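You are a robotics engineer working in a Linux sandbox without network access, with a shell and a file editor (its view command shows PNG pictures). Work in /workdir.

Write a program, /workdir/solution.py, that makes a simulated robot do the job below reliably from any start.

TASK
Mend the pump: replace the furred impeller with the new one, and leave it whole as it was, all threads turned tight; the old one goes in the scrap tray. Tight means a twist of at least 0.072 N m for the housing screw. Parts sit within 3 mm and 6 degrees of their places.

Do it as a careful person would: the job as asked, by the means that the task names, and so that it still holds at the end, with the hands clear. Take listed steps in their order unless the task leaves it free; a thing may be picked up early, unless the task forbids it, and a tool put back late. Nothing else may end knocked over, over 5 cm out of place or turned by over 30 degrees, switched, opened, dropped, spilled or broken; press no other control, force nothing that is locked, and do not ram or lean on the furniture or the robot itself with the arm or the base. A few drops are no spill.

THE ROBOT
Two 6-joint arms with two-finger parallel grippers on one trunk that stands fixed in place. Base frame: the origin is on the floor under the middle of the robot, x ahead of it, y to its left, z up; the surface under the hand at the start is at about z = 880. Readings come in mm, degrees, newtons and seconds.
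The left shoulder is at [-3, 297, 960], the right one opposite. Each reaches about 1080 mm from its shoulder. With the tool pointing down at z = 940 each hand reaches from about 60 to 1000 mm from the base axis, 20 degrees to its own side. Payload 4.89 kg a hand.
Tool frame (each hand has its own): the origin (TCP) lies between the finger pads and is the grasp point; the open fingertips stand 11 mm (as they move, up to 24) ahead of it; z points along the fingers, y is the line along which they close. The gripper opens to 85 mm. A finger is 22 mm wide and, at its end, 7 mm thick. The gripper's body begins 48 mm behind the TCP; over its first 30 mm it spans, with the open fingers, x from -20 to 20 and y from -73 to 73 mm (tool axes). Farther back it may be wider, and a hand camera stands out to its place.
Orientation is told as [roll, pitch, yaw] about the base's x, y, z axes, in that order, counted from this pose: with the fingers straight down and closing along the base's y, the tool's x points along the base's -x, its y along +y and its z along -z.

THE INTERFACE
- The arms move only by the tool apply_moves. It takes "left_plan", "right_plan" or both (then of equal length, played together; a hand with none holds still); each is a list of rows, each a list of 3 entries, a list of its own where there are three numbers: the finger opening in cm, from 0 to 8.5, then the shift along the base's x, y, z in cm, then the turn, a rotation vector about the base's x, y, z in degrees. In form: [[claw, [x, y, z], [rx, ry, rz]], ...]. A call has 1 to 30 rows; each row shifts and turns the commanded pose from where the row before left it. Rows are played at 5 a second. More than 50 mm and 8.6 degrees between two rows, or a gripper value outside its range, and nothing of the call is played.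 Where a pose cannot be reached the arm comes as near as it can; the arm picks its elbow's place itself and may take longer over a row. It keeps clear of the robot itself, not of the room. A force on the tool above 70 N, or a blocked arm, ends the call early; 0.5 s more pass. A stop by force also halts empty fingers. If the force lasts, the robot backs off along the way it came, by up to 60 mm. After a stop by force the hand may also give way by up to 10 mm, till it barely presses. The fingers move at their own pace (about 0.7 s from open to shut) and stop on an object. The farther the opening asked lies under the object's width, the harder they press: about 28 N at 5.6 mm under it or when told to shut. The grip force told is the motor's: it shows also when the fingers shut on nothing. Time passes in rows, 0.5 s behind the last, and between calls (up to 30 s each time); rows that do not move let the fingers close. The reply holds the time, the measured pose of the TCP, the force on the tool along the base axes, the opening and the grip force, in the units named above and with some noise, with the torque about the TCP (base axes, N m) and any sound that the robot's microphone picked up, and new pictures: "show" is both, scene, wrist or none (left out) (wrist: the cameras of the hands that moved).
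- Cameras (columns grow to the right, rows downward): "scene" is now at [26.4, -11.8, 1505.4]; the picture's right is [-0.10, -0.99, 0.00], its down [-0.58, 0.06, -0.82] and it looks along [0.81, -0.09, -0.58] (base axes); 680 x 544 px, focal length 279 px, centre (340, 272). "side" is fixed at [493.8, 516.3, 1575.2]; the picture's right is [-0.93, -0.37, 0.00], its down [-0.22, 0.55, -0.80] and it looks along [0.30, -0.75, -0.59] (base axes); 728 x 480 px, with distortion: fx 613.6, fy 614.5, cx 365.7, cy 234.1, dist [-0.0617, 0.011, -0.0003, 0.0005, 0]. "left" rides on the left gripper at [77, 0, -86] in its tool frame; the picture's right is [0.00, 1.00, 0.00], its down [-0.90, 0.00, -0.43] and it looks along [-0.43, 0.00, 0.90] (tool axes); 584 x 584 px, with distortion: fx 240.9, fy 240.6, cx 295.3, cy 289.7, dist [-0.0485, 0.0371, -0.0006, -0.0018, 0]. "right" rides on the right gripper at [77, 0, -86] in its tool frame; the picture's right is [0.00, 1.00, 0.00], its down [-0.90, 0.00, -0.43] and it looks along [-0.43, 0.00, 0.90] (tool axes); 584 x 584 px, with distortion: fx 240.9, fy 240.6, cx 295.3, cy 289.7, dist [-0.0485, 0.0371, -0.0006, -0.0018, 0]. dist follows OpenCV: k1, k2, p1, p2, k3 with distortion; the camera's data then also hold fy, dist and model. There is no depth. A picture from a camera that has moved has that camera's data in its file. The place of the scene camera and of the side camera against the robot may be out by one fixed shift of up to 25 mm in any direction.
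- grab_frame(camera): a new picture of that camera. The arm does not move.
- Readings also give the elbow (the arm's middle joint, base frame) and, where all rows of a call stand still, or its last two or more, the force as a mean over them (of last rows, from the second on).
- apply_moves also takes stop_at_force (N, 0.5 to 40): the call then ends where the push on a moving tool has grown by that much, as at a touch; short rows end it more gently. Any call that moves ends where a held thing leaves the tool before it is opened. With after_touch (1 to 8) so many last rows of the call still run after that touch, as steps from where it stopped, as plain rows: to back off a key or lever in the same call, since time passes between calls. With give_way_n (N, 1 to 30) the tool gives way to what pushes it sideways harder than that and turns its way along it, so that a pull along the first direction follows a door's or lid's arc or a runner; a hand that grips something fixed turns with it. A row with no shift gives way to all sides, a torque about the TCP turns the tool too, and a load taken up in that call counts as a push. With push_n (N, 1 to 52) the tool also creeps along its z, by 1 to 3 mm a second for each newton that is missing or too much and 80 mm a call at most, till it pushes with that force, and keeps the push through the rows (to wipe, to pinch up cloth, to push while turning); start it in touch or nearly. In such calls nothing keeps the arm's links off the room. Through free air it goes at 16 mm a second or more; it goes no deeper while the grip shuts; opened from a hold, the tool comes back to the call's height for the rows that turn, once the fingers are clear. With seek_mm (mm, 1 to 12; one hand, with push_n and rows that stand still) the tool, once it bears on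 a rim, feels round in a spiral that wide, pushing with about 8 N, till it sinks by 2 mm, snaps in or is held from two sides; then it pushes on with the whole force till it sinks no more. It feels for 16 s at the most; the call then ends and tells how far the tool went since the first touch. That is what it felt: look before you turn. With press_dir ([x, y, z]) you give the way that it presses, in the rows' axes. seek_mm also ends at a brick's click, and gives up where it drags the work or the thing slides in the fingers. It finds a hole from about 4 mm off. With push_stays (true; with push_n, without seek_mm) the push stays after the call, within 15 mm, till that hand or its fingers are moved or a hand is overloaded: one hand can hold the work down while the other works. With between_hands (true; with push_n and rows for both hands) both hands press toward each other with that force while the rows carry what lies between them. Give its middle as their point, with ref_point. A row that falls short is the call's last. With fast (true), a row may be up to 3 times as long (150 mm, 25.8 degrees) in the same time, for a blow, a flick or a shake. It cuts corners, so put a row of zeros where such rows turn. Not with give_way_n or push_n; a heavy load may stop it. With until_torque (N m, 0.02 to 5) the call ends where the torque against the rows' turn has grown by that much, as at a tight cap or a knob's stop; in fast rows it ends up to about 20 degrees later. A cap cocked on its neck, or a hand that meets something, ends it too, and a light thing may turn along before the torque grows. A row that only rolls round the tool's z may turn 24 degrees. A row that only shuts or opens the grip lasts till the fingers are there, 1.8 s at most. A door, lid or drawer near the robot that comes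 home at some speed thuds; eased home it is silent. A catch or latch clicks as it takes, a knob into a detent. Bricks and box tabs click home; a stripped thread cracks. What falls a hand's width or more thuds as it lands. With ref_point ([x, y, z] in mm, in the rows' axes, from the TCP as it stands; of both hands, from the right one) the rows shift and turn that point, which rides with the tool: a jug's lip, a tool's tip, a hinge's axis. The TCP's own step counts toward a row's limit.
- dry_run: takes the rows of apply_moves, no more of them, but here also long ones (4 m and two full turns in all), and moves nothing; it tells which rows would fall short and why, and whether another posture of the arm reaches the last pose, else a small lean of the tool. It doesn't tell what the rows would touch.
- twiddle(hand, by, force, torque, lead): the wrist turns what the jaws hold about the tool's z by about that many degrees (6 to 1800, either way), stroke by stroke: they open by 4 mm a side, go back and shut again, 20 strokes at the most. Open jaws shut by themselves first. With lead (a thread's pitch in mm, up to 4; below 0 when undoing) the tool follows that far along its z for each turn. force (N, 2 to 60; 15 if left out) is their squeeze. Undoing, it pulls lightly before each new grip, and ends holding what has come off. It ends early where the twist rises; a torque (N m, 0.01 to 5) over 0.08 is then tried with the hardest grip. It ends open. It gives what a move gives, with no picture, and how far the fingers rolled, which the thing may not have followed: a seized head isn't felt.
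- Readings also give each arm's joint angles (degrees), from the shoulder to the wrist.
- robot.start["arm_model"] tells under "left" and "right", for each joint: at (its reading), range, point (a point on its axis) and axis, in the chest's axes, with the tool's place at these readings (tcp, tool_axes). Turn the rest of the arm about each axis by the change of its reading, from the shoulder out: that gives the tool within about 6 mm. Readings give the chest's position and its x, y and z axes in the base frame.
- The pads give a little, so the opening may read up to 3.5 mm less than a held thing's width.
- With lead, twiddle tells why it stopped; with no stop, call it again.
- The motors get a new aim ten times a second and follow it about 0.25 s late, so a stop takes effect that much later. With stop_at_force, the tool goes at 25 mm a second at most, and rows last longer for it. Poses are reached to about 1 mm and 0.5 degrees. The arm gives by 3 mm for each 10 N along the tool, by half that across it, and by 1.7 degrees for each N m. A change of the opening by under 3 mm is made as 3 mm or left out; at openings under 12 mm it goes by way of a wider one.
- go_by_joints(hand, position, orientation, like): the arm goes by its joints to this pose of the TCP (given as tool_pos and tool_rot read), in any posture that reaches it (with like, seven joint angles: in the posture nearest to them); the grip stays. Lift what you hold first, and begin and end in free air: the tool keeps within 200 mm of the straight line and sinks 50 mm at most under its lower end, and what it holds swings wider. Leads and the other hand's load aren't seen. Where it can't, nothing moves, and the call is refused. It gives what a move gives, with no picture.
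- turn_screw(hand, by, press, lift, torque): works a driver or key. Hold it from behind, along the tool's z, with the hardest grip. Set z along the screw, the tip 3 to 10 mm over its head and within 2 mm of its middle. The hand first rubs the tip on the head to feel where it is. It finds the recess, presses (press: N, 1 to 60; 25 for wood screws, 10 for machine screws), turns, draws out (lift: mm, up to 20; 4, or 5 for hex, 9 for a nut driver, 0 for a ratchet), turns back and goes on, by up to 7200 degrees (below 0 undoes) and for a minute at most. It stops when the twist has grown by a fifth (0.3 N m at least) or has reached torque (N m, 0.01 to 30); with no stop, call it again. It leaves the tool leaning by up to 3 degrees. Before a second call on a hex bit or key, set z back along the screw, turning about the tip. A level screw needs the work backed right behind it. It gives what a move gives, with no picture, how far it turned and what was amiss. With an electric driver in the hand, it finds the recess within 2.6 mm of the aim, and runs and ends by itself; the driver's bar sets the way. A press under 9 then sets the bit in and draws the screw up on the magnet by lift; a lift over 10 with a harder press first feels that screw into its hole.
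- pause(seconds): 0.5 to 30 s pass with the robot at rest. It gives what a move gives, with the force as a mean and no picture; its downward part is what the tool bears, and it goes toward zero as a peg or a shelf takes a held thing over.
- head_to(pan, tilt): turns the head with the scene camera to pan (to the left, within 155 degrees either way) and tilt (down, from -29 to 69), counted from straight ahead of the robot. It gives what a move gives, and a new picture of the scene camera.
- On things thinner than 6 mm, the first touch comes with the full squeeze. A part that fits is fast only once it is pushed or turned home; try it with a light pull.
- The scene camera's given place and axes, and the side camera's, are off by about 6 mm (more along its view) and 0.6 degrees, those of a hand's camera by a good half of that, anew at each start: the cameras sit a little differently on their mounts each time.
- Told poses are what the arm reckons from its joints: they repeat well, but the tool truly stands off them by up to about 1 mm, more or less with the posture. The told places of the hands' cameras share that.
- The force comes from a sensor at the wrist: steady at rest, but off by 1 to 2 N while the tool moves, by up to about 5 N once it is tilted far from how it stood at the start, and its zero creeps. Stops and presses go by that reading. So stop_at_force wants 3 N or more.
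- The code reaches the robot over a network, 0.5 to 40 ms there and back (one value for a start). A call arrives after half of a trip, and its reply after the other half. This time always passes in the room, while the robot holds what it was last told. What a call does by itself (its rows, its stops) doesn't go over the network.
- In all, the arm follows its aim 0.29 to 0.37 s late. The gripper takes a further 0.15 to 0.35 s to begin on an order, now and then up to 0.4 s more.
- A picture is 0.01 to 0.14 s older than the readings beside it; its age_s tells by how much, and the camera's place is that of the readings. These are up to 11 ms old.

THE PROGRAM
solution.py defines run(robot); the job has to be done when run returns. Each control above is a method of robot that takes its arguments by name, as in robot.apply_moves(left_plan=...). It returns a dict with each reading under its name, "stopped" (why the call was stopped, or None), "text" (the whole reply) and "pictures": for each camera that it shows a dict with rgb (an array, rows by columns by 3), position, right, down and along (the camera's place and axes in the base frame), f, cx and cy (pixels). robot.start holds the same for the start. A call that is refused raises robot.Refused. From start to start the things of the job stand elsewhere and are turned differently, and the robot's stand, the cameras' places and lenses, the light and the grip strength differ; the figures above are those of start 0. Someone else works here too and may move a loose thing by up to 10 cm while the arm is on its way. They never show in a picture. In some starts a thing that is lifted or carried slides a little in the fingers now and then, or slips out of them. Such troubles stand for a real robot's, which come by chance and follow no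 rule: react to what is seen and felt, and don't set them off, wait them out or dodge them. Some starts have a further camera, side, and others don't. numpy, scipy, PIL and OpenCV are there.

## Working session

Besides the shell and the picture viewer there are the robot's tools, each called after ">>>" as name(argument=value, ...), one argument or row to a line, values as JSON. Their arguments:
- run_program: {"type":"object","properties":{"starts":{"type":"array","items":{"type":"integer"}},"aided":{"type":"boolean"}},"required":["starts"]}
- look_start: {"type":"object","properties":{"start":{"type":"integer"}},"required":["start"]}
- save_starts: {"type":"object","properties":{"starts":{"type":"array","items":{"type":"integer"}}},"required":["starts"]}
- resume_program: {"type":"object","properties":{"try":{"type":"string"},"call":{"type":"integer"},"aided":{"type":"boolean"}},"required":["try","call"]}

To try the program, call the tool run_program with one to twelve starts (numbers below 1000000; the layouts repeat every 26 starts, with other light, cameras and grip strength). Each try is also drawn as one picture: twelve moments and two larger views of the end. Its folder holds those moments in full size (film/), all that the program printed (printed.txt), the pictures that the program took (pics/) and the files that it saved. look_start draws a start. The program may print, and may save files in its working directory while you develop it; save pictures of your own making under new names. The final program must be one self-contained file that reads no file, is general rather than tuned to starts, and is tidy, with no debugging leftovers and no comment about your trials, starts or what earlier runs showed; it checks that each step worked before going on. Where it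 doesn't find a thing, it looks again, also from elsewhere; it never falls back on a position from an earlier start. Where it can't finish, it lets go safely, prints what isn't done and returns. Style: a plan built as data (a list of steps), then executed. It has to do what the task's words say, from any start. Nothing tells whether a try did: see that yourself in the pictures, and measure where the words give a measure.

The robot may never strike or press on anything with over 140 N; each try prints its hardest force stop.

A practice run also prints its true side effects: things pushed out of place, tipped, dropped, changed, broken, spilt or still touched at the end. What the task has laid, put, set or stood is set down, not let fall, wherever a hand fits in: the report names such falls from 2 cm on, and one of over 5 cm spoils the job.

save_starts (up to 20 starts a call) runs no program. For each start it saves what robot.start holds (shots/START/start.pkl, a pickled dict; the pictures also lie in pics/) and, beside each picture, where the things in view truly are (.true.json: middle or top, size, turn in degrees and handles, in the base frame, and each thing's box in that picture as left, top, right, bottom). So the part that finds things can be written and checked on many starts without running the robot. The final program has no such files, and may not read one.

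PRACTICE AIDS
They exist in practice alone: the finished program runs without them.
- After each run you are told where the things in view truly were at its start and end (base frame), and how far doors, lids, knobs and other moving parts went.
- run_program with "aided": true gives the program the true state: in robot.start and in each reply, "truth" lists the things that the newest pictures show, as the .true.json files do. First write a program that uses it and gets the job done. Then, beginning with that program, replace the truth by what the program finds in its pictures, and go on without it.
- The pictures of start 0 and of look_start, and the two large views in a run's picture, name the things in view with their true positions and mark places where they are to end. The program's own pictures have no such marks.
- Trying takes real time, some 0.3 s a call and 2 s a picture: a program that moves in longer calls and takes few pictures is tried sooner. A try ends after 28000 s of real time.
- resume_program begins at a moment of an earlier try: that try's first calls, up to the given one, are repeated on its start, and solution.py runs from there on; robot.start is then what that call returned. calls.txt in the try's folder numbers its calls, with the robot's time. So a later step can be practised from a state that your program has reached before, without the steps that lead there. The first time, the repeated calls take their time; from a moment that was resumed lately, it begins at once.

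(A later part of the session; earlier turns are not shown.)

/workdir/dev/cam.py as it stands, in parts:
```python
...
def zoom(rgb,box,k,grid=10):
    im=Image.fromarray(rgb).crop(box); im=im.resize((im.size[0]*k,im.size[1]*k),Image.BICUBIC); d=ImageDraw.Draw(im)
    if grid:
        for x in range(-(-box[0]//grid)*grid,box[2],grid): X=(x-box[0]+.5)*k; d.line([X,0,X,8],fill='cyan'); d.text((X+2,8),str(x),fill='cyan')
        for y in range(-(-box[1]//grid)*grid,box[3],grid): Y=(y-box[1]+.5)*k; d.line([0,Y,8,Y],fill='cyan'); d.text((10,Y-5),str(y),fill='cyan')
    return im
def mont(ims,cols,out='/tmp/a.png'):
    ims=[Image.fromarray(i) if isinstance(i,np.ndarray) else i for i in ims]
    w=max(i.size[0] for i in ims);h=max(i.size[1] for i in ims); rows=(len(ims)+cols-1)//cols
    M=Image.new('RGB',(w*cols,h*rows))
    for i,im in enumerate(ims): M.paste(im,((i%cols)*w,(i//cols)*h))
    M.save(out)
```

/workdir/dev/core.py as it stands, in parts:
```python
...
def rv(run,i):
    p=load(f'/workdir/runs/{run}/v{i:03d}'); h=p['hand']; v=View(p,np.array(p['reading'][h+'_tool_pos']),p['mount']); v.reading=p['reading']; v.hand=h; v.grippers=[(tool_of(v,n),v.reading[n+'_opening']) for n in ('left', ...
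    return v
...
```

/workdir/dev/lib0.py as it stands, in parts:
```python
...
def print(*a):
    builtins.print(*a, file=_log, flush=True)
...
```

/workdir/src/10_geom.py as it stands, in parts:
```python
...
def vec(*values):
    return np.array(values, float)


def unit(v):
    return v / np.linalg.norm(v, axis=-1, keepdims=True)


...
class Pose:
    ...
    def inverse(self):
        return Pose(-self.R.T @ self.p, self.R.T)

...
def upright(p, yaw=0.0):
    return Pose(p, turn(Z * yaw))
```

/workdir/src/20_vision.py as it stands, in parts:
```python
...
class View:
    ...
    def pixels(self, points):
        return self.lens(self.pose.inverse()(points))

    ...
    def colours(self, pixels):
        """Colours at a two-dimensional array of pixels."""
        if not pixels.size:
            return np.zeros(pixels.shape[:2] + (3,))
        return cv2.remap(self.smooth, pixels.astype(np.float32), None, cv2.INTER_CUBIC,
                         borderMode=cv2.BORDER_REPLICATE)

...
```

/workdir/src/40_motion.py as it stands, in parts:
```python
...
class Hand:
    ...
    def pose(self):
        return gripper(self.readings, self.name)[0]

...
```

```bash
cd /workdir && cat dev/core.py | head -80; cat dev/dbg.py; cat dev/mk.sh; ls runs | tail -30; ls runs/035_start104 | head -100 | tr '\n' ' '
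```

```text
import glob, pickle, os
from PIL import Image, ImageDraw
for _f in sorted(glob.glob('/workdir/src/*.py')): exec(compile(open(_f).read(), _f, 'exec'))
from cam import zoom, mont
def load(p): return pickle.load(open(p if p.endswith('.pkl') else p+'.pkl','rb'))
def overlay(view, items, k=3, box=None, reach=1.5):
    """items: (shape, pose)"""
    allp=[]; data=[]
    for shape,pose in items:
        seen=view.pose.inverse()@pose; s=view.past_grippers(shape,pose)(seen.inverse().p)
        px,n=in_picture(view,seen,s); g,_,f=find_edges(view,seen,s,reach); data.append((px,g,f)); allp.append(px[view.inside(px)])
    if box is None:
        a=np.vstack(allp); lo=np.maximum(a.min(0)-12,0).astype(int); hi=np.minimum(a.max(0)+12,view.rgb.shape[1::-1]).astype(int); box=(*lo,*hi)
    if k>20: k=max(1,int(k/max(box[2]-box[0],box[3]-box[1])))
    im=np.array(zoom(view.rgb,box,k,0))
    for px,g,f in data:
        for a,b,c in zip(px,g,f):
            q=np.int32((a-box[:2]+.5)*k*16)
            cv2.circle(im,tuple(q),20,(0,255,0) if c and norm(a-b)<.8 else (255,0,255),-1,cv2.LINE_AA,4)
    return im
def hv(path,h,mount=np.zeros(6)):
    p=load(path); return View(p,np.array(p['reading'][h+'_tool_pos']),mount)
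def sv(s,h,mount=np.zeros(6)):
    d=load(f'/workdir/shots/{s}/start'); return View(d['pictures'][h],np.array(d[h+'_tool_pos']) if h in('left','right') else None,mount)
def rv(run,i):
    p=load(f'/workdir/runs/{run}/v{i:03d}'); h=p['hand']; v=View(p,np.array(p['reading'][h+'_tool_pos']),p['mount']); v.reading=p['reading']; v.hand=h; v.grippers=[(tool_of(v,n),v.reading[n+'_opening']) for n in ('left','right')]
    return v
def tool_of(v,h):
    r=v.reading; return Pose(r[h+'_tool_pos'],Rotation.from_euler('xyz',r[h+'_tool_rot'],degrees=True).as_matrix()@DOWN)
np.set_printoptions(suppress=True,linewidth=200)
def log(*a): print(*[np.round(x, 2) if isinstance(x, (np.ndarray, float)) else x for x in a])
import builtins, pickle
np.set_printoptions(suppress=True, linewidth=200)
_log = open('log.txt', 'w')
def log(*a):
    builtins.print(*[np.round(x, 2) if isinstance(x, (np.ndarray, float)) else x for x in a], file=_log, flush=True)
def st(h, tag=''):
    l = h.readings; n = h.name
    log(tag, 't', l['t'], n, l[n + '_tool_pos'], l[n + '_tool_rot'], 'F', l[n + '_wrist_force'], 'T', l[n + '_wrist_torque'], 'op', l[n + '_opening'], l[n + '_grip_force'], 'J', l[n + '_joint angles'][3], l[n + '_joint angles'][6], l.get('stopped') or '')
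_n = [0]
def save(h, tag=None):
    _n[0] += 1
    d = dict(h.readings['pictures'][h.name]); d['reading'] = {k: v for k, v in h.readings.items() if k not in ('pictures', 'arm_model', 'text')}
    d['hand'] = h.name; d['mount'] = h.mount.copy()
    log('  pic', _n[0], h.name)
    pickle.dump(d, open(f'{tag or "v%03d" % _n[0]}.pkl', 'wb'))
def tr(o, *names):
    for t in o.get('truth') or []:
        if any(n in t['name'] for n in names): log('    T', t['name'], t.get('centre'), t.get('yaw'), t.get('tilt'), t.get('foot_top_z'))
def truth(o, name): return [x for x in o['truth'] if x['name'] == name]
def extra(o):
    keys = ('left_', 'right_', 'chest', 'head', 't:')
    log('    X', ' | '.join(l for l in o['text'].split('\n') if not l.startswith(keys)))
def dump(job, tag='state'):
    things = {id(v): k for k, v in job.__dict__.items() if isinstance(v, Thing)}
    def enc(v):
        if isinstance(v, Hand): return ('attr', v.name)
        if isinstance(v, Thing): return ('attr', things[id(v)])
        if isinstance(v, Pose): return ('pose', v.p.tolist(), v.R.tolist())
        if isinstance(v, np.ndarray): return ('arr', v.tolist())
        if isinstance(v, dict): return ('dict', {k: enc(x) for k, x in v.items()})
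        if isinstance(v, list): return ('list', [enc(x) for x in v])
        if isinstance(v, np.floating): return ('raw', float(v))
        return ('raw', v)
    d = {k: enc(v) for k, v in job.__dict__.items() if k not in ('robot', 'readings', 'left', 'right', 'overview') and not isinstance(v, Thing)}
    d['_things'] = {k: enc(getattr(job, k).pose) for k in things.values()}
    d['_hands'] = {h.name: {k: enc(v) for k, v in h.__dict__.items() if k not in ('robot', 'readings', 'arm', 'name')} for h in (job.left, job.right)}
    d['_start'] = {k: job.readings[k] for k in ('arm_model', 'chest position', 'chest axes')}
    d['_t'] = job.readings['t']
    open(tag + '.txt', 'w').write(repr(d))
def restore(robot, d):
    class R: pass
    r = R(); r.start = dict(d['_start']); r.start.update({k: v for k, v in robot.pause(seconds=0.5).items() if k not in d['_start']})
    job = Job(r); job.robot = job.left.robot = job.right.robot = robot
    def dec(v):
        if v[0] == 'attr': return getattr(job, v[1])
        if v[0] == 'pose': return Pose(v[1], np.array(v[2]))
        if v[0] == 'arr': return np.array(v[1])
        if v[0] == 'dict': return {k: dec(x) for k, x in v[1].items()}
        if v[0] == 'list': return [dec(x) for x in v[1]]
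        return v[1]
    for k, v in d.items():
        if k[0] != '_': setattr(job, k, dec(v))
    for k, v in d['_things'].items(): getattr(job, k).pose = dec(v)
    for n, attrs in d['_hands'].items():
        for k, v in attrs.items(): setattr(getattr(job, n), k, dec(v))
    return job
#!/bin/bash
# builds an experiment: library + debug helpers + stdin
cd /workdir; cat src/[1-8]*.py dev/dbg.py - > solution.py; python3 -c "import ast;ast.parse(open('solution.py').read())"; date
037_start128
037_start129
037_start130
037_start131
037_start132
037_start133
037_start134
037_start135
038_start112
038_start113
038_start114
038_start115
038_start116
038_start117
038_start118
038_start119
038_start121
038_start122
039_start124
039_start127
039_start136
039_start137
039_start138
039_start139
039_start140
039_start141
039_start142
039_start143
039_start144
039_start145
calls.txt film film.png free100.png free105.png free130.png free140.png free46.png free51.png free78.png log.txt pics printed.txt solution.py step0.txt step1.txt step10.txt step11.txt step12.txt step13.txt step14.txt step15.txt step16.txt step2.txt step3.txt step4.txt step5.txt step6.txt step7.txt step8.txt step9.txt v001.pkl v002.pkl v003.pkl v004.pkl v005.pkl v006.pkl v007.pkl v008.pkl v009.pkl v010.pkl v011.pkl v012.pkl v013.pkl v014.pkl v015.pkl v016.pkl v017.pkl v018.pkl v019.pkl v020.pkl v021.pkl v022.pkl v023.pkl v024.pkl v025.pkl v026.pkl v027.pkl v028.pkl v029.pkl v030.pkl v031.pkl v032.pkl v033.pkl v034.pkl v035.pkl v036.pkl v037.pkl v038.pkl v039.pkl v040.pkl v041.pkl v042.pkl v043.pkl v044.pkl v045.pkl v046.pkl v047.pkl v048.pkl v049.pkl v050.pkl v051.pkl v052.pkl v053.pkl v054.pkl v055.pkl v056.pkl v057.pkl v058.pkl v059.pkl v060.pkl v061.pkl v062.pkl v063.pkl v064.pkl v065.pkl v066.pkl v067.pkl v068.pkl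 v069.pkl 
```

```bash
cd /workdir && cat src/20_vision.py
```

```text
# ---------------------------------------------------------------------------
# Pictures, and fitting the edges of known shapes to them
# ---------------------------------------------------------------------------


CAMERA = Pose((77.0, 0.0, -85.5), np.array([[0, -0.9026, -0.4305], [1, 0, 0], [0, -0.4305, 0.9026]]))


class View:
    """One picture with its lens and the pose of its camera."""

    def __init__(self, picture, tcp=None, mount=np.zeros(6), grippers=()):
        self.rgb = picture["rgb"]
        self.grippers = grippers  # the pose and the opening of each
        self.smooth = cv2.GaussianBlur(self.rgb.astype(np.float32), (0, 0), 0.6)
        axes = np.array([picture["right"], picture["down"], picture["along"]], float).T
        self.told = Pose(picture["position"], Rotation.from_matrix(axes).as_matrix())
        if tcp is not None:  # a hand's camera: tie it to the reading that the hand moves by
            self.told.p = tcp - self.told.R @ (CAMERA.R.T @ -CAMERA.p)
        self.pose = self.told.nudged(mount)
        self.focal = vec(picture["f"], picture.get("fy", picture["f"]))
        self.centre = vec(picture["cx"], picture["cy"]) - PIXEL_OFFSET
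        self.dist = np.array(picture.get("dist", np.zeros(5)), float)

    def lens(self, q):
        """Pixels of points in the camera's frame; far outside for those out of sight."""
        xy = np.clip(q[..., :2] / np.maximum(q[..., 2:], 1.0), -1.6, 1.6)
        x, y = xy[..., 0], xy[..., 1]
        k1, k2, p1, p2, k3 = self.dist
        r = x * x + y * y
        bent = np.stack([x * k + 2 * p1 * x * y + p2 * (r + 2 * x * x),
                         y * k + p1 * (r + 2 * y * y) + 2 * p2 * x * y], -1)
        return np.where(q[..., 2:] > 1.0, bent * self.focal + self.centre, -1000.0)

    def pixels(self, points):
        return self.lens(self.pose.inverse()(points))

    def ray(self, pixel):
        matrix = np.array([[self.focal[0], 0, self.centre[0]], [0, self.focal[1], self.centre[1]], [0, 0, 1]])
        x, y = cv2.undistortPointsIter(np.array(pixel, float).reshape(1, 1, 2), matrix, self.dist,
                                       None, None, (3, 30, 1e-9)).ravel()
        return unit(self.pose.R @ vec(x, y, 1))

    def inside(self, pixels, margin=2.0):
        limit = vec(*self.rgb.shape[1::-1]) - 1 - margin
        return np.all((pixels > margin) & (pixels < limit), axis=-1)

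    def colours(self, pixels):
        """Colours at a two-dimensional array of pixels."""
        if not pixels.size:
            return np.zeros(pixels.shape[:2] + (3,))
        return cv2.remap(self.smooth, pixels.astype(np.float32), None, cv2.INTER_CUBIC,
                         borderMode=cv2.BORDER_REPLICATE)

    def colours_of(self, points):
        return np.maximum(self.colours(self.pixels(points[None]))[0], 1)

    def flat(self, xs, ys, z):  #D
        pixels = self.pixels(np.stack(np.broadcast_arrays(xs[:, None], ys[None, :], z), -1))  #D
        return self.colours(pixels), self.inside(pixels)  #D

    def past_grippers(self, shape, pose):
        """The shape of a thing at that pose, without the edges that a gripper hides."""
        def visible(eye):
            samples = whole = shape(eye)
            for tool, opening in self.grippers:
                in_tool = tool.inverse() @ pose
                samples = unhidden(samples, eye, lambda points: in_gripper(in_tool(points), opening))
            return samples if len(samples) > len(whole) / 4 else whole
        return visible


# An edge sample is a row of 12: point, tangent, outward direction, and the mix
# of colours in which the inner side is the brighter one (zeros: unknown).
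ANY = vec(0, 0, 0)
LIGHT = vec(0.2, 0.3, 0.5)
WARM = vec(0.5, 0.2, -1.2)
RED = vec(0.8, -0.9, 0.0)
BLUE = vec(-0.8, 0.0, 1.0)


def edge(points, tangents, outward, mix):
    return np.hstack(np.broadcast_arrays(points, tangents, outward, mix))


def line(a, b, outward, mix=ANY, gap=3.0):
    a, b = np.array(a, float), np.array(b, float)
    count = max(2, int(norm(b - a) / gap))
    share = (np.arange(count)[:, None] + 0.5) / count
    return edge(a + share * (b - a), unit(b - a), np.array(outward, float), mix)


def circle(centre, radius, mix=ANY, count=48, axes=(X, Y)):
    angles = np.linspace(0, 2 * np.pi, count, endpoint=False)[:, None]
    out = np.cos(angles) * axes[0] + np.sin(angles) * axes[1]
    along = np.cos(angles) * axes[1] - np.sin(angles) * axes[0]
    return edge(np.array(centre, float) + radius * out, along, out, mix)


def arc(eye, z, radius, outward, mix):
    """The part of a ring round the z axis that faces the eye."""
    ring = circle(z * Z, radius, mix, 54)
    ring = ring[np.sum(unit((eye - ring[:, :3]) * vec(1, 1, 0)) * ring[:, 6:9], axis=1) > 0.55]
    ring[:, 6:9] = outward
    return ring


def rectangle(half_x, half_y, z, mix=ANY, gap=3.0, corner=2.0):
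    a, b = half_x - corner, half_y - corner
    return np.vstack([line((s * half_x, -b, z), (s * half_x, b, z), s * X, mix, gap) for s in (-1, 1)]
                     + [line((-a, s * half_y, z), (a, s * half_y, z), s * Y, mix, gap) for s in (-1, 1)])


def spokes(count, inner, outer, half_width, z, mix):
    """Both long edges of spokes round the z axis, of which one lies along y."""
    rows = []
    for angle in np.arange(count) * 360 / count:
        across, along, _ = turn(Z * angle).T
        rows += [line(z * Z + inner * along + s * half_width * across, z * Z + outer * along + s * half_width * across,
                      s * across, mix) for s in (-1, 1)]
    return np.vstack(rows)


def flanks(eye, profile, mix=ANY, gap=3.0):
    """Both outlines of a body round the z axis; profile lists (z, radius)."""
    toward = unit(eye * vec(1, 1, 0))
    across = np.cross(Z, toward)
    rows = []
    for (z0, r0), (z1, r1) in zip(profile, profile[1:]):
        slope = (r1 - r0) / (z1 - z0)
        facing = (r0 + slope * (eye[2] - z0)) / norm(eye[:2])
        if abs(facing) < 0.95:
            for side in (-1, 1):
                out = facing * toward + side * math.sqrt(1 - facing ** 2) * across
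                rows.append(line(out * r0 + z0 * Z, out * r1 + z1 * Z, out, mix, gap))
    return np.vstack(rows) if rows else np.zeros((0, 12))


def faces_eye(samples, eye):
    return np.sum((eye - samples[:, :3]) * samples[:, 6:9], axis=1) > 0


def within(profile, points):
    """Which points lie inside a body round the z axis."""
    heights, radii = np.array(profile, float).T
    return np.hypot(points[..., 0], points[..., 1]) < np.interp(points[..., 2], heights, radii - 0.5, 0, 0)


def in_gripper(points, opening, margin=3.0):
    """Which points in a tool's frame lie in its gripper, or within the margin of it."""
    x, y, z = np.abs(points[..., 0]) - margin, np.abs(points[..., 1]), points[..., 2] - margin
    fingers = (y > opening / 2 - 1) & (y - margin < opening / 2 + 9 + 0.7 * np.maximum(-points[..., 2], 0)) & (z < 23)
    return np.where(z > -49, fingers & (x < np.where(z > -19, 11, 19)), (x < 37) & (y - margin < 57) & (z > -250))


def unhidden(samples, eye, solid):
    """The samples that the eye sees; solid(points) tells which points lie inside something."""
    way = eye - samples[:, :3]
    length = np.linalg.norm(way, axis=1, keepdims=True)
    steps = np.hstack([np.minimum(np.geomspace(2, 60, 24), length - 30), np.maximum(length - np.arange(30, 160, 4), 2)])
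    return samples[~solid(samples[:, None, :3] + steps[..., None] * unit(way)[:, None]).any(axis=1)]


def in_picture(view, seen, samples):
    """Pixels and outward normals of edge samples; seen maps them to the camera's frame."""
    pixels = view.lens(seen(samples[:, :3]))
    along = view.lens(seen(samples[:, :3] + 0.5 * samples[:, 3:6])) - pixels
    out = view.lens(seen(samples[:, :3] + 0.5 * samples[:, 6:9])) - pixels
    normals = along[:, ::-1] * vec(1, -1) / np.maximum(np.linalg.norm(along, axis=1, keepdims=True), 1e-9)
    return pixels, normals * np.sign(np.sum(normals * out, axis=1, keepdims=True))


def contrast(step, mix):
    """How well colour steps (inner minus outer; samples, places, 3) suit their edges."""
    return np.where(mix.any(axis=1)[:, None], np.einsum("nkc,nc->nk", step, mix),
                    np.sqrt(np.mean(step ** 2, axis=-1)))


def find_edges(view, seen, samples, reach, floor=5.0):
    """For each sample the best edge within reach pixels: (its pixel, normal, found or not)."""
    pixels, normals = in_picture(view, seen, samples)
    offsets = np.arange(-reach - 1, reach + 1.01, 0.5)
    strip = pixels[:, None] + offsets[None, :, None] * normals[:, None]
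    sideways = (normals[:, ::-1] * vec(0.8, -0.8))[:, None]
    profile = (view.colours(strip - sideways) + view.colours(strip) + view.colours(strip + sideways)) / 3
    score = contrast(profile[:, :-2] - profile[:, 2:], samples[:, 9:])
    before, here, after = score[:, :-2], score[:, 1:-1], score[:, 2:]
    offsets = offsets[2:-2]
    peaks = np.where((here >= before) & (here > after) & (here > floor),
                     np.sqrt(np.abs(here)) * np.exp(-0.5 * (offsets / reach) ** 2), 0)
    best = (np.arange(len(samples)), peaks.argmax(axis=1))
    bend = np.minimum(before[best] - 2 * here[best] + after[best], -1e-6)
    shift = offsets[best[1]] + np.clip(0.25 * (before[best] - after[best]) / bend, -0.5, 0.5)
    found = (peaks[best] > 0) & view.inside(pixels, reach + 2)
    return pixels + shift[:, None] * normals, normals, found


def fit(terms, spread, reaches=(5, 4, 3, 2, 1.5)):
    """Fit unknowns that start at zero and are expected within their spread.

    A term is (view, shape, seen): shape(eye) gives the edge samples of a thing in its own
    frame, and seen(unknowns) its pose in the camera's frame. Gives the unknowns and, for
    each term, the share of its samples that lie on an edge."""
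    spread = np.array(spread, float)
    free = np.flatnonzero(spread > 0)
    x = np.zeros(len(spread))
    for reach in reaches:
        matches = []
        for view, shape, seen in terms:
            samples = shape(seen(x).inverse().p)
            goal, normals, found = find_edges(view, seen(x), samples, reach)
            matches.append((view, seen, samples[found, :3], goal[found], normals[found], len(samples)))

        def misses(x):
            return [np.sum((view.lens(seen(x)(points)) - goal) * normals, axis=1)
                    for view, seen, points, goal, normals, _ in matches]

        for _ in range(4):
            miss = np.concatenate(misses(x))
            slopes = np.array([(np.concatenate(misses(x + 0.01 * step)) - miss) / 0.01
                               for step in np.eye(len(x))[free]])
            weights = 1 / (1 + (miss / (0.25 * reach)) ** 2) ** 2
            x[free] -= np.linalg.solve((slopes * weights) @ slopes.T + np.diag(spread[free] ** -2),
                                       (slopes * weights) @ miss + x[free] / spread[free] ** 2)
    return x, [np.sum(np.abs(miss) < 0.8) / max(1, match[-1]) for miss, match in zip(misses(x), matches)]


SEEN = 0.5  # the share of a thing's edges that must be found
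LEVEL = vec(10, 10, 0, 0, 0, 10)  # spread of a thing that stands at a known height


def fit_pose(views, shape, guess, spread=LEVEL, reaches=(5, 4, 3, 2, 1.5)):
    """The pose of one thing near a guess, and the share of its edges found in the worst view."""
    terms = [(view, view.past_grippers(shape, guess),
              lambda x, start=view.pose.inverse() @ guess: start.nudged(x)) for view in views]
    x, shares = fit(terms, spread, reaches)
    return guess.nudged(x), float(min(shares))


def scan(view, shape, guess, turns, span, gap):
    """The poses that suit the picture best: the guess, turned in each way and shifted on a level grid."""
    line_up = np.arange(-(span // gap), span // gap + 1) * gap
    shifts = np.stack(np.broadcast_arrays(line_up[:, None], line_up[None, :], 0.0), -1).reshape(-1, 3)
    poses = [Pose(guess.p, matrix @ guess.R) for matrix in turns]
    scores = []
    for pose in poses:
        samples = shape(pose.inverse()(view.pose.p))
        samples = samples[np.linspace(0, len(samples) - 1, min(len(samples), 90)).astype(int)]
        inner, outer = (view.pixels(pose(samples[:, None, :3] + s * 0.6 * gap * samples[:, None, 6:9]) + shifts)
                        for s in (-1, 1))
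        step = (view.colours(inner) - view.colours(outer)) * view.inside(inner)[..., None]
        scores.append(np.tanh(contrast(step, samples[:, 9:]) / 15).sum(axis=0) / max(1, len(samples)))
    best, which = np.max(scores, axis=0), np.argmax(scores, axis=0)
    square = best.reshape(len(line_up), -1)
    peaks = np.flatnonzero(square == cv2.dilate(square, np.ones((5, 5))))
    return [poses[which[i]].shifted(shifts[i]) for i in peaks[np.argsort(-best[peaks])]]


def yaws(step, limit):
    return [turn(Z * angle) for angle in np.arange(-limit, limit, step)]
```

```bash
cd /workdir && grep -n "pic 6[0-9]\|pic 7[0-9]\|^plate\|STEP" runs/035_start104/log.txt | head -60; cat dev/cam.py | head -40
```

```text
1:STEP find the pump t 0.0
3:STEP calibrate the helper's camera t 3.9
8:STEP calibrate the main hand's camera t 19.8
13:STEP note the places t 33.4
56:STEP undo the first screw t 33.4
131:STEP undo the second screw t 262.7
180:STEP undo the second screw t 332.4
228:STEP take off the housing t 460.6
257:STEP take off the strainer t 532.1
277:STEP put the furred impeller in the scrap tray t 571.1
296:  pic 60 right
299:STEP fit the new impeller t 606.2
300:  pic 61 right
301:  pic 62 right
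302:plate [ 795.08 -120.79  954.87] -0.11 0.75
304:  pic 63 right
307:  pic 64 right
311:  pic 65 right
318:  pic 66 right
319:  pic 67 right
320:plate [ 795.37 -120.76  954.87] -0.04 0.78
325:STEP fit the strainer t 653.5
326:  pic 68 right
329:  pic 69 right
334:  pic 70 right
341:  pic 71 right
342:  pic 72 right
343:plate [ 795.34 -120.81  954.87] -0.05 0.77
348:STEP fit the housing t 692.4
349:  pic 73 right
352:  pic 74 right
359:  pic 75 right
370:  pic 76 right
371:  pic 77 right
377:STEP check t 748.2
379:STEP off 0 t 748.2
380:  pic 78 right
382:  pic 79 right
411:STEP undo the first screw t 776.3
446:STEP undo the second screw t 868.3
474:STEP undo the second screw t 898.5
506:STEP take off the housing t 991.4
535:STEP take off the strainer t 1062.8
555:STEP put the furred impeller in the scrap tray t 1101.5
576:STEP fit the new impeller t 1136.3
594:plate [ 795.76 -120.48  954.87] 0.64 0.76
599:STEP fit the strainer t 1171.5
617:plate [ 795.71 -120.26  954.87] 0.61 0.81
622:STEP fit the housing t 1210.7
651:STEP check t 1266.3
653:STEP off 0 t 1266.3
678:STEP on 0 t 1310.2
707:STEP check 0 t 1365.1
709:STEP off 1 t 1365.1
741:STEP undo the first screw t 1393.9
773:STEP undo the first screw t 1452.4
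788:STEP undo the first screw t 1465.8
803:STEP undo the first screw t 1474.4
818:STEP undo the first screw t 1483.1
import numpy as np, cv2, pickle, os
from scipy.spatial.transform import Rotation as Rot
from PIL import Image, ImageDraw
R0=np.diag([-1.,1,-1])
def rpy(r,p,y): return Rot.from_euler('xyz',[r,p,y],degrees=True).as_matrix()@R0
def rotv(v): return Rot.from_rotvec(np.asarray(v,float),degrees=True).as_matrix()
class View:
    def __init__(s,p,corr=None):
        if isinstance(p,str): p=pickle.load(open(p+'.pkl','rb'))
        s.p=p; s.rgb=p['rgb']; s.c0=np.array(p['position'],float)
        s.R0=Rot.from_matrix(np.array([p['right'],p['down'],p['along']]).T).as_matrix()
        s.K=np.array([[p['f'],0,p['cx']],[0,p.get('fy',p['f']),p['cy']],[0,0,1]]); s.d=np.array(p.get('dist',[0]*5),float)
        s.set(np.zeros(6) if corr is None else corr)
    def set(s,corr):
        s.c=s.c0+s.R0@corr[:3]; s.R=s.R0@rotv(corr[3:])
    def proj(s,X):
        q=(np.asarray(X,float)-s.c)@s.R; x=q[...,0]/q[...,2]; y=q[...,1]/q[...,2]
        k1,k2,p1,p2,k3=s.d; r=x*x+y*y; k=1+r*(k1+r*(k2+r*k3))
        return np.stack([s.K[0,0]*(x*k+2*p1*x*y+p2*(r+2*x*x))+s.K[0,2], s.K[1,1]*(y*k+p1*(r+2*y*y)+2*p2*x*y)+s.K[1,2]],-1)
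    def ray(s,uv):
        uv=np.asarray(uv,float); n=cv2.undistortPointsIter(uv.reshape(-1,1,2),s.K,s.d,None,None,(3,30,1e-9)).reshape(uv.shape)
        return np.concatenate([n,np.ones(uv.shape[:-1]+(1,))],-1)@s.R.T
    def onz(s,uv,z):
        r=s.ray(uv); return s.c+r*((z-s.c[2])/r[...,2:3])
    def plane(s,o,u,v,nu,nv):
        a,b=np.meshgrid(np.arange(nu),np.arange(nv)); uv=s.proj(np.asarray(o)+a[...,None]*np.asarray(u)+b[...,None]*np.asarray(v)).astype(np.float32)
        return cv2.remap(s.rgb,uv[...,0],uv[...,1],cv2.INTER_CUBIC)
def zoom(rgb,box,k,grid=10):
    im=Image.fromarray(rgb).crop(box); im=im.resize((im.size[0]*k,im.size[1]*k),Image.BICUBIC); d=ImageDraw.Draw(im)
    if grid:
        for x in range(-(-box[0]//grid)*grid,box[2],grid): X=(x-box[0]+.5)*k; d.line([X,0,X,8],fill='cyan'); d.text((X+2,8),str(x),fill='cyan')
        for y in range(-(-box[1]//grid)*grid,box[3],grid): Y=(y-box[1]+.5)*k; d.line([0,Y,8,Y],fill='cyan'); d.text((10,Y-5),str(y),fill='cyan')
    return im
def mont(ims,cols,out='/tmp/a.png'):
    ims=[Image.fromarray(i) if isinstance(i,np.ndarray) else i for i in ims]
    w=max(i.size[0] for i in ims);h=max(i.size[1] for i in ims); rows=(len(ims)+cols-1)//cols
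    M=Image.new('RGB',(w*cols,h*rows))
    for i,im in enumerate(ims): M.paste(im,((i%cols)*w,(i//cols)*h))
    M.save(out)
```

```bash
cd /workdir && cat > dev/t40.py <<'EOF'
import sys; sys.path.insert(0,'dev')
from core import *
pump=upright((795.3,-120.8,954.87),0)
ims=[]
for i in (61,62,66,71):
    v=rv('035_start104',i)
    c=v.pixels(pump(Z*10)).astype(int)
    ims.append(zoom(v.rgb,(c[0]-125,c[1]-115,c[0]+125,c[1]+115),3,0))
mont(ims,2,'/tmp/o.png')
EOF
python3 dev/t40.py
```

```text
(no output)
```

View /tmp/o.png

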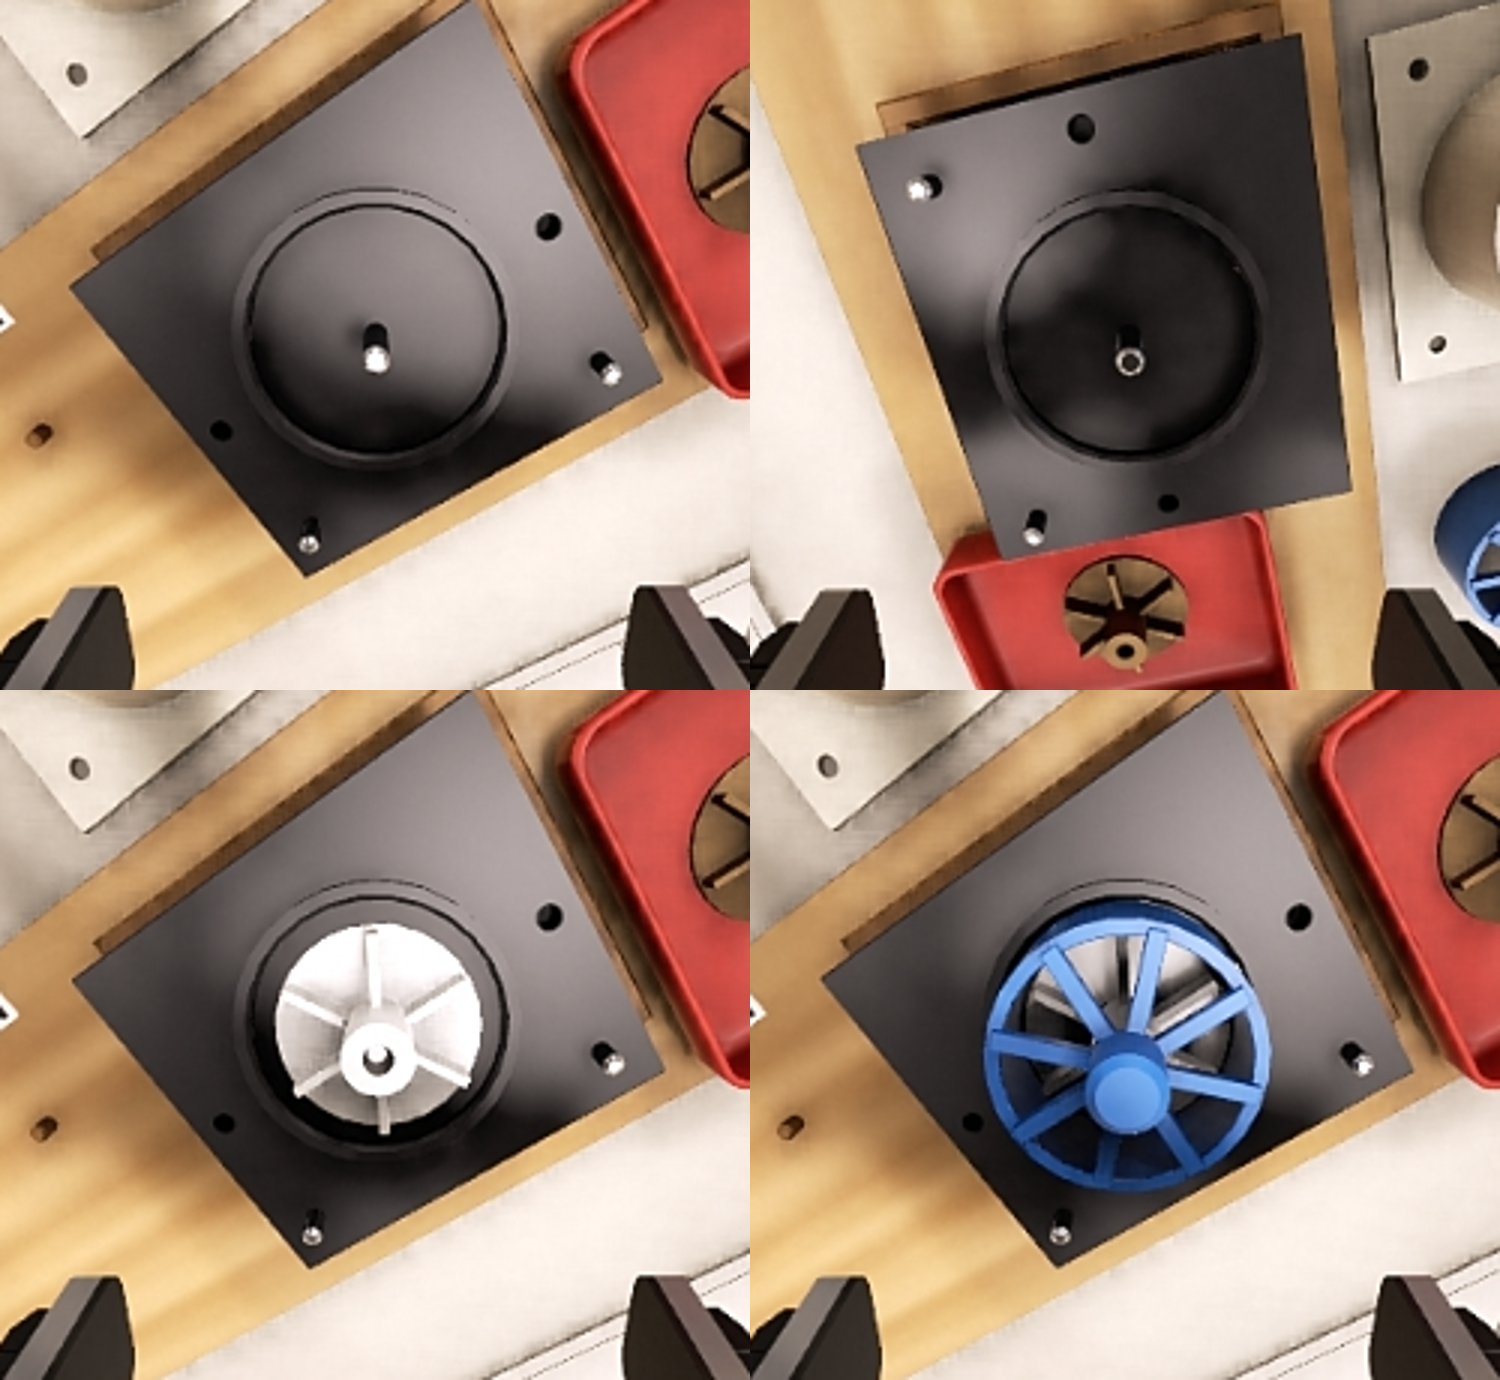

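```bash
cd /workdir && cat > dev/t40.py <<'EOF'
import sys; sys.path.insert(0,'dev')
from core import *
pump=upright((795.08,-120.79,954.87),-0.11)
ims=[]
vs=[rv('035_start104',i) for i in (61,62)]
for v in vs:
    c=v.pixels(pump(Z*3)).astype(int)
    box=(c[0]-60,c[1]-60,c[0]+60,c[1]+60)
    rgb=(255*(v.rgb/255.)**0.55).astype(np.uint8)
    ims.append(zoom(rgb,box,6,0))
mont(ims,2,'/tmp/o.png')
# radial profiles
for v in vs:
    eye=pump.inverse()(v.pose.p); print(eye)
    t=unit(eye*vec(1,1,0))
    for name,d in (('near',t),('far',-t),('side',np.cross(Z,t)),('side2',-np.cross(Z,t))):
        rs=np.arange(26,42,0.5)
        c=v.colours(v.pixels(pump(rs[:,None]*d)[None]))[0].mean(1)
        print(name,' '.join('%g:%d'%(r,x) for r,x in zip(rs,c)))
EOF
python3 dev/t40.py
```

```text
[-40.426769    25.60068731 175.44034934]
near 26:130 26.5:129 27:128 27.5:128 28:128 28.5:129 29:131 29.5:118 30:88 30.5:52 31:76 31.5:123 32:142 32.5:144 33:143 33.5:117 34:84 34.5:96 35:117 35.5:130 36:130 36.5:131 37:133 37.5:135 38:136 38.5:136 39:137 39.5:137 40:138 40.5:138 41:138 41.5:138
far 26:25 26.5:24 27:23 27.5:21 28:19 28.5:18 29:16 29.5:14 30:13 30.5:8 31:5 31.5:3 32:10 32.5:23 33:38 33.5:45 34:43 34.5:35 35:28 35.5:24 36:24 36.5:22 37:19 37.5:15 38:12 38.5:11 39:12 39.5:12 40:13 40.5:14 41:16 41.5:17
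side 26:41 26.5:38 27:35 27.5:32 28:29 28.5:26 29:24 29.5:22 30:20 30.5:20 31:27 31.5:31 32:32 32.5:35 33:42 33.5:48 34:50 34.5:51 35:50 35.5:47 36:42 36.5:38 37:38 37.5:38 38:39 38.5:39 39:40 39.5:40 40:41 40.5:41 41:42 41.5:43
side2 26:129 26.5:126 27:123 27.5:120 28:116 28.5:113 29:112 29.5:109 30:92 30.5:63 31:31 31.5:18 32:29 32.5:84 33:132 33.5:137 34:138 34.5:135 35:134 35.5:131 36:128 36.5:128 37:129 37.5:130 38:130 38.5:130 39:131 39.5:131 40:131 40.5:132 41:132 41.5:131
[ -9.3135121  -46.09335168 175.02210865]
near 26:26 26.5:25 27:23 27.5:22 28:22 28.5:21 29:20 29.5:20 30:20 30.5:23 31:41 31.5:57 32:58 32.5:58 33:58 33.5:48 34:31 34.5:28 35:33 35.5:40 36:43 36.5:46 37:50 37.5:53 38:55 38.5:57 39:59 39.5:61 40:62 40.5:62 41:64 41.5:65
far 26:52 26.5:52 27:50 27.5:49 28:47 28.5:46 29:45 29.5:44 30:43 30.5:36 31:20 31.5:7 32:4 32.5:8 33:17 33.5:24 34:35 34.5:54 35:70 35.5:73 36:74 36.5:72 37:71 37.5:71 38:70 38.5:70 39:70 39.5:70 40:70 40.5:71 41:71 41.5:71
side 26:22 26.5:21 27:19 27.5:18 28:16 28.5:15 29:14 29.5:13 30:10 30.5:9 31:12 31.5:22 32:33 32.5:37 33:44 33.5:48 34:48 34.5:49 35:47 35.5:44 36:40 36.5:36 37:37 37.5:38 38:38 38.5:38 39:40 39.5:41 40:42 40.5:43 41:44 41.5:45
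side2 26:24 26.5:21 27:17 27.5:14 28:11 28.5:9 29:7 29.5:6 30:4 30.5:3 31:7 31.5:15 32:23 32.5:28 33:35 33.5:40 34:40 34.5:40 35:40 35.5:39 36:40 36.5:40 37:40 37.5:39 38:39 38.5:39 39:40 39.5:41 40:41 40.5:42 41:42 41.5:43
```

View /tmp/o.png

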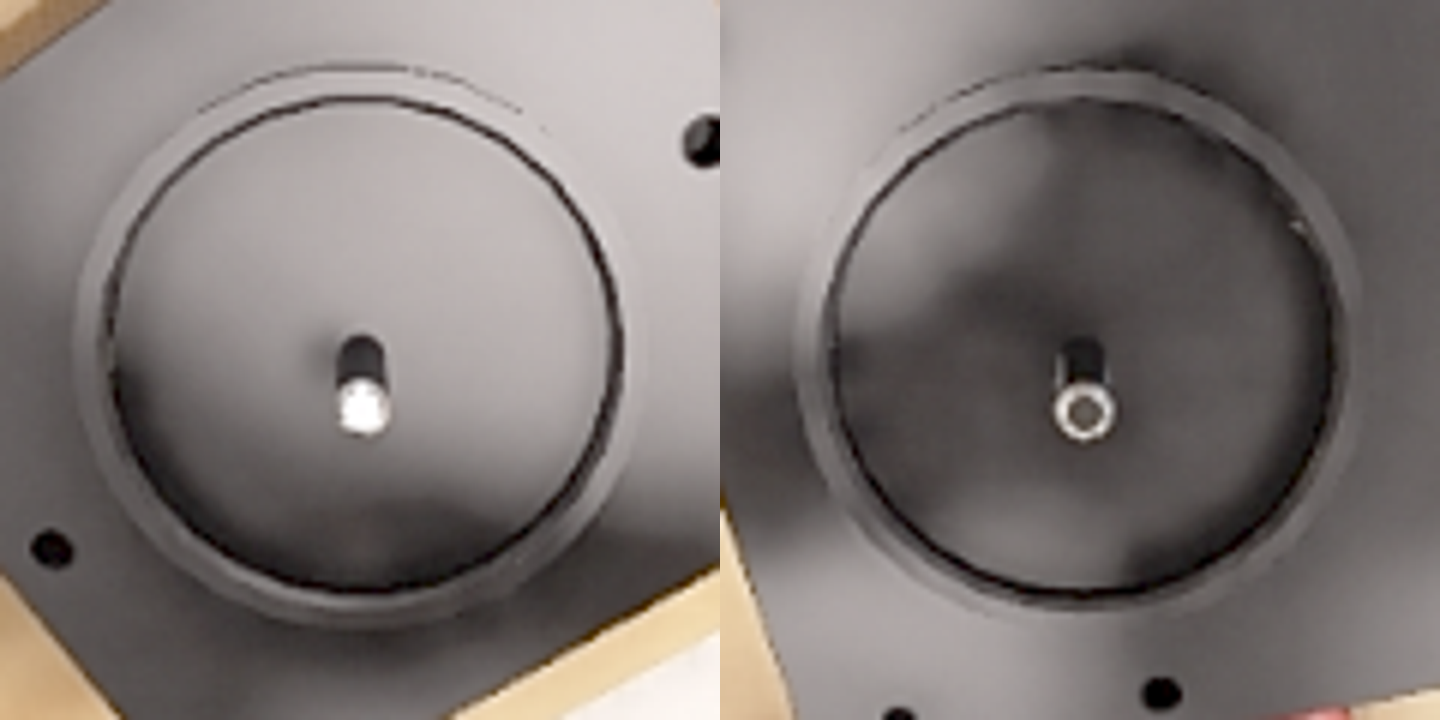

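```bash
cd /workdir && cat dev/e_land.txt; echo ------; cat dev/e_cyc2.txt; ls dev; tail -25 runs/038_start113/log.txt | cut -c1-220
```

```text
_plan = Job.plan; _take_up = Hand.take_up
class Gripped(Exception): pass
def take_up(h, thing, pose):
    _take_up(h, thing, pose)
    if thing.name == 'housing': raise Gripped
def screws(o):
    return sorted([(t['centre'], t['tilt'], t['yaw']) for t in o.get('truth') or [] if t['name'] == 'housing screw'], key=lambda s: s[0][1])
def landings(job):
    h = job.main
    job.stow_driver()
    try: job.take(job.housing, job.pump)
    except Gripped: pass
    h.move(rest=2, show='scene'); home = h.pose; h.aim = home
    first = screws(h.readings); log('FIRST', first, h.force)
    holes = [vec(*s[0][:2]) for s in first]; gone = set()
    for k in range(130):
        m = max(0, k - 35) * 0.028
        d = turn(Z * 137.5 * k) @ X * m / 2
        h.move(home.shifted(-d + Z * 3.5), pace=3, rest=1)
        h.move(home.shifted(-d + Z * 8.8), pace=2, rest=1, **({'show': 'scene'} if k % 5 == 0 else {}))
        p1, f1 = h.pose.p - home.p, h.force
        top = [s[0][2] for s in screws(h.readings)] if k % 5 == 0 else ''
        if m: h.move(home.shifted(d + Z * 8.8), pace=2, rest=2)
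        p2, f2 = h.pose.p - home.p, h.force
        h.move(home.shifted(d + Z * 3.5), pace=(0.7, 3)[k % 2], rest=1, show='scene')
        s = screws(h.readings)
        odd = [x for i, x in enumerate(s) if i not in gone and (x[0][2] != 962 or x[1] > 2)]
        log('L', k, round(m, 1), p1, p2, h.pose.p - home.p, f1, f2, top, odd or '', '' if len(s) == 2 else 'unseen')
        if len(s) == 2:
            for i in (0, 1):
                if i not in gone and norm(vec(*s[i][0][:2]) - holes[i]) > 3: gone.add(i); log('EJECT', k, i, 2 * d, s[i], holes[i])
        if len(gone) == 2 or any(x[1] > 15 for x in s): break
    h.move(home, pace=2); h.release(52); h.move(h.aim.shifted(Z * 40), pace=8)
    job.inspect(None); tr(job.readings, 'housing')
def plan(job):
    return _plan(job)[:6] + [('landings', lambda: landings(job))]
Hand.take_up = take_up
Job.plan = plan
ATTEMPTS = 3
------
_plan = Job.plan
def screws(o):
    return sorted([(t['centre'], t['tilt']) for t in o.get('truth') or [] if t['name'] == 'housing screw'], key=lambda s: s[0][1])
def seen(job): return screws(job.robot.grab_frame(camera='scene'))
def cycles(job):
    h, part = job.main, job.housing
    place = upright((*part.pose.p[:2], job.board.p[2] - BOARD_THICK), job.pump.yaw)
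    for k in range(9):
        job.take(part, job.pump)
        seat = unless_moved(job.threads, job.pump) @ part.screws.inverse()
        job.hover(seat)
        down = seat @ h.held.inverse()
        h.settle(down.shifted(Z * (part.depth + 5)), pace=SLOW)
        job.lower_on_pins(down)
        a = seen(job)
        h.feel(-Z * 5.5, 8, 2.5)
        off = job.threads.inverse() @ h.pose @ h.held @ part.screws
        b = seen(job)
        bad = len(b) != 2 or any(c[2] != 962 or t > 2 for c, t in b)
        log('TRIAL', k, 'BAD' if bad else 'ok', off.p, off.yaw, a, b, h.force)
        if any(min(norm(vec(*c[:2]) - job.pump(q)[:2]) for q in SCREWS) > 3.2 or t > 15 for c, t in b): log('LOST'); break
        if k == 8: break
        part.pose = job.pump
        if not job.lift(down, SCREWS_TOUCH): log('CAUGHT'); break
        job.note_screws()
        if not job.lift(down, part.depth + 8): log('CAUGHT', seen(job)); break
        job.hover(place); job.put(place)
    h.feel(-Z * 9, 8, 2.5); h.release(52); h.move(h.aim.shifted(Z * 40), pace=8)
def plan(job):
    return _plan(job)[:7] + [('cycles', lambda: cycles(job))]
Job.plan = plan
ATTEMPTS = 3
ba0.py
brief.py
c0.npy
cal007.pkl
cam.py
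core.py
dbg.py
e_ab.txt
e_cyc2.txt
e_cycle.txt
e_land.txt
e_loop.txt
e_seat.py
ed.py
exp1.py
kin.py
lib0.py
mk.sh
mock.py
mockall.sh
mont.py
seatpics.py
strokes.py
t1.py
t10.py
t11.py
t12.py
t13.py
t14.py
t15.py
t16.py
t17.py
t18.py
t19.py
t2.py
t20.py
t21.py
t22.py
t23.py
t24.py
t25.py
t26.py
t27.py
t28.py
t29.py
t3.py
t30.py
t31.py
t32.py
t4.py
t40.py
t5.py
t6.py
t7.py
t8.py
t9.py
tune.py
v.py
L 79 1.2 [-0.2 -0.2  8.4] [-0.2  0.4  8.4] [-0.2  0.6  3.6] [-0.2 -0.1 -0.8] [-0.5 -1.2 -0.7]   
L 80 1.3 [-0.1  0.4  8.4] [-0.7 -0.5  8. ] [-1.  -0.2  3.2] [-0.2  0.1 -1. ] [ 0.8  0.2 -1. ] [966.0, 965.0]  
L 81 1.3 [-0.8  0.1  8.5] [-0.1  0.   8.8] [0.4 0.  3.5] [-0.2 -0.4 -1.1] [-1.7  0.3 -1.2]   
L 82 1.3 [ 0.  -0.6  8.1] [-0.5  0.4  8.8] [-0.2  0.5  3.4] [-0.9 -0.2 -0.9] [ 0.9 -0.5 -1.4]   
L 83 1.3 [-0.2  0.4  8.7] [-0.2 -0.5  8.2] [-0.2 -0.6  7. ] [-0.6 -0.1 -1. ] [-0.5  0.7 -1.3]  [([796.0, -69.0, 964.0], 1, -36.0), ([795.0, 27.0, 963.0], 1, -180.0)] 
L 84 1.4 [-0.7 -0.3  8.5] [-0.1  0.6  8.2] [0.  0.5 3.5] [-0.6  0.  -0.9] [-1.7 -0.8 -0.6]   
L 85 1.4 [ 0.  -0.3  8.1] [-0.6  0.7  8.8] [-1.   0.1  3.7] [-0.5  0.1 -0.9] [ 1.7 -0.7 -1.5] [965.0, 964.0]  
L 86 1.4 [-0.7  0.4  7.9] [-0.3 -0.6  8.7] [-0.1 -1.1  7.3] [-0.1 -1.  -1.2] [-2.2  0.5 -1. ]  [([796.0, -68.0, 963.0], 0, -34.0), ([795.0, 28.0, 963.0], 0, 178.0)] 
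L 87 1.5 [-0.2 -0.9  8.4] [-0.3  0.4  8.7] [-0.2  0.8  3.6] [-0.7 -0.3 -1. ] [-0.7 -2.3 -0.3]   
L 88 1.5 [0.1 0.8 9. ] [-0.5 -0.2  8.5] [-0.5 -0.1  3.4] [ 0.1 -0.1 -0.8] [ 0.7  0.8 -1. ]   
L 89 1.5 [-0.9 -0.1  8.6] [ 0.2 -0.3  8.3] [ 0.1 -0.2  3.1] [ 0.4  0.  -1.1] [-0.5 -0.2 -0.9]   
L 90 1.5 [ 0.2 -0.1  8.5] [-0.6  0.7  8.2] [-0.4  0.5  2.9] [ 0.1 -0.3 -1.1] [ 0.5 -1.1 -0.9] [963.0, 963.0]  
L 91 1.6 [-0.2  0.5  8.8] [ 0.1 -0.3  8.3] [ 0.1 -0.7  3.5] [-0.4  0.2 -1.4] [ 0.   0.2 -1. ]   
L 92 1.6 [-0.6 -0.6  8.5] [0.3 0.4 8.4] [0.3 0.4 3.5] [ 0.  -0.3 -0.8] [-0.1  0.  -0.9]   
L 93 1.6 [0.3 0.5 8.6] [-0.5  0.4  8.2] [-0.9  0.3  3.2] [-0.9 -0.5 -1.1] [-0.6 -0.1 -1.4]   
L 94 1.7 [-0.7  0.1  8.6] [ 0.1 -0.7  8.2] [ 0.  -0.5  3.5] [ 0.1 -0.1 -0.8] [-0.8  0.2 -0.7]   
L 95 1.7 [ 0.  -0.7  8.1] [-0.5  0.5  8.4] [-0.4  0.5  3.5] [ 0.1 -0.2 -0.7] [-0.3 -2.1 -0.5] [963.0, 963.0]  
L 96 1.7 [-0.1  0.3  8.4] [-0.7 -0.6  8.7] [-0.5 -0.4  3.2] [-0.2 -0.2 -1.1] [ 0.2 -0.2 -1.1]   
L 97 1.7 [-0.8 -0.4  8.4] [0.1 0.3 8.5] [0.2 0.3 3. ] [-0.2 -0.3 -1.5] [-0.3 -0.8 -1.5]  [([797.0, -67.0, 962.0], 24, 23.0), ([792.0, 30.0, 964.0], 46, 163.0)] 
EJECT 97 1 [1.66 0.52 0.  ] ([792.0, 30.0, 964.0], 46, 163.0) [796.  27.]
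  pic 36 right
  pic 37 right
    T pump housing [786.0, -21.0, 998.0] -89.0 0 [956.0, 1040.0]
    T housing screw [792.0, 30.0, 964.0] 162.0 44 [954.0, 973.0]
    T housing screw [797.0, -67.0, 962.0] 20.0 26 [952.0, 971.0]
```

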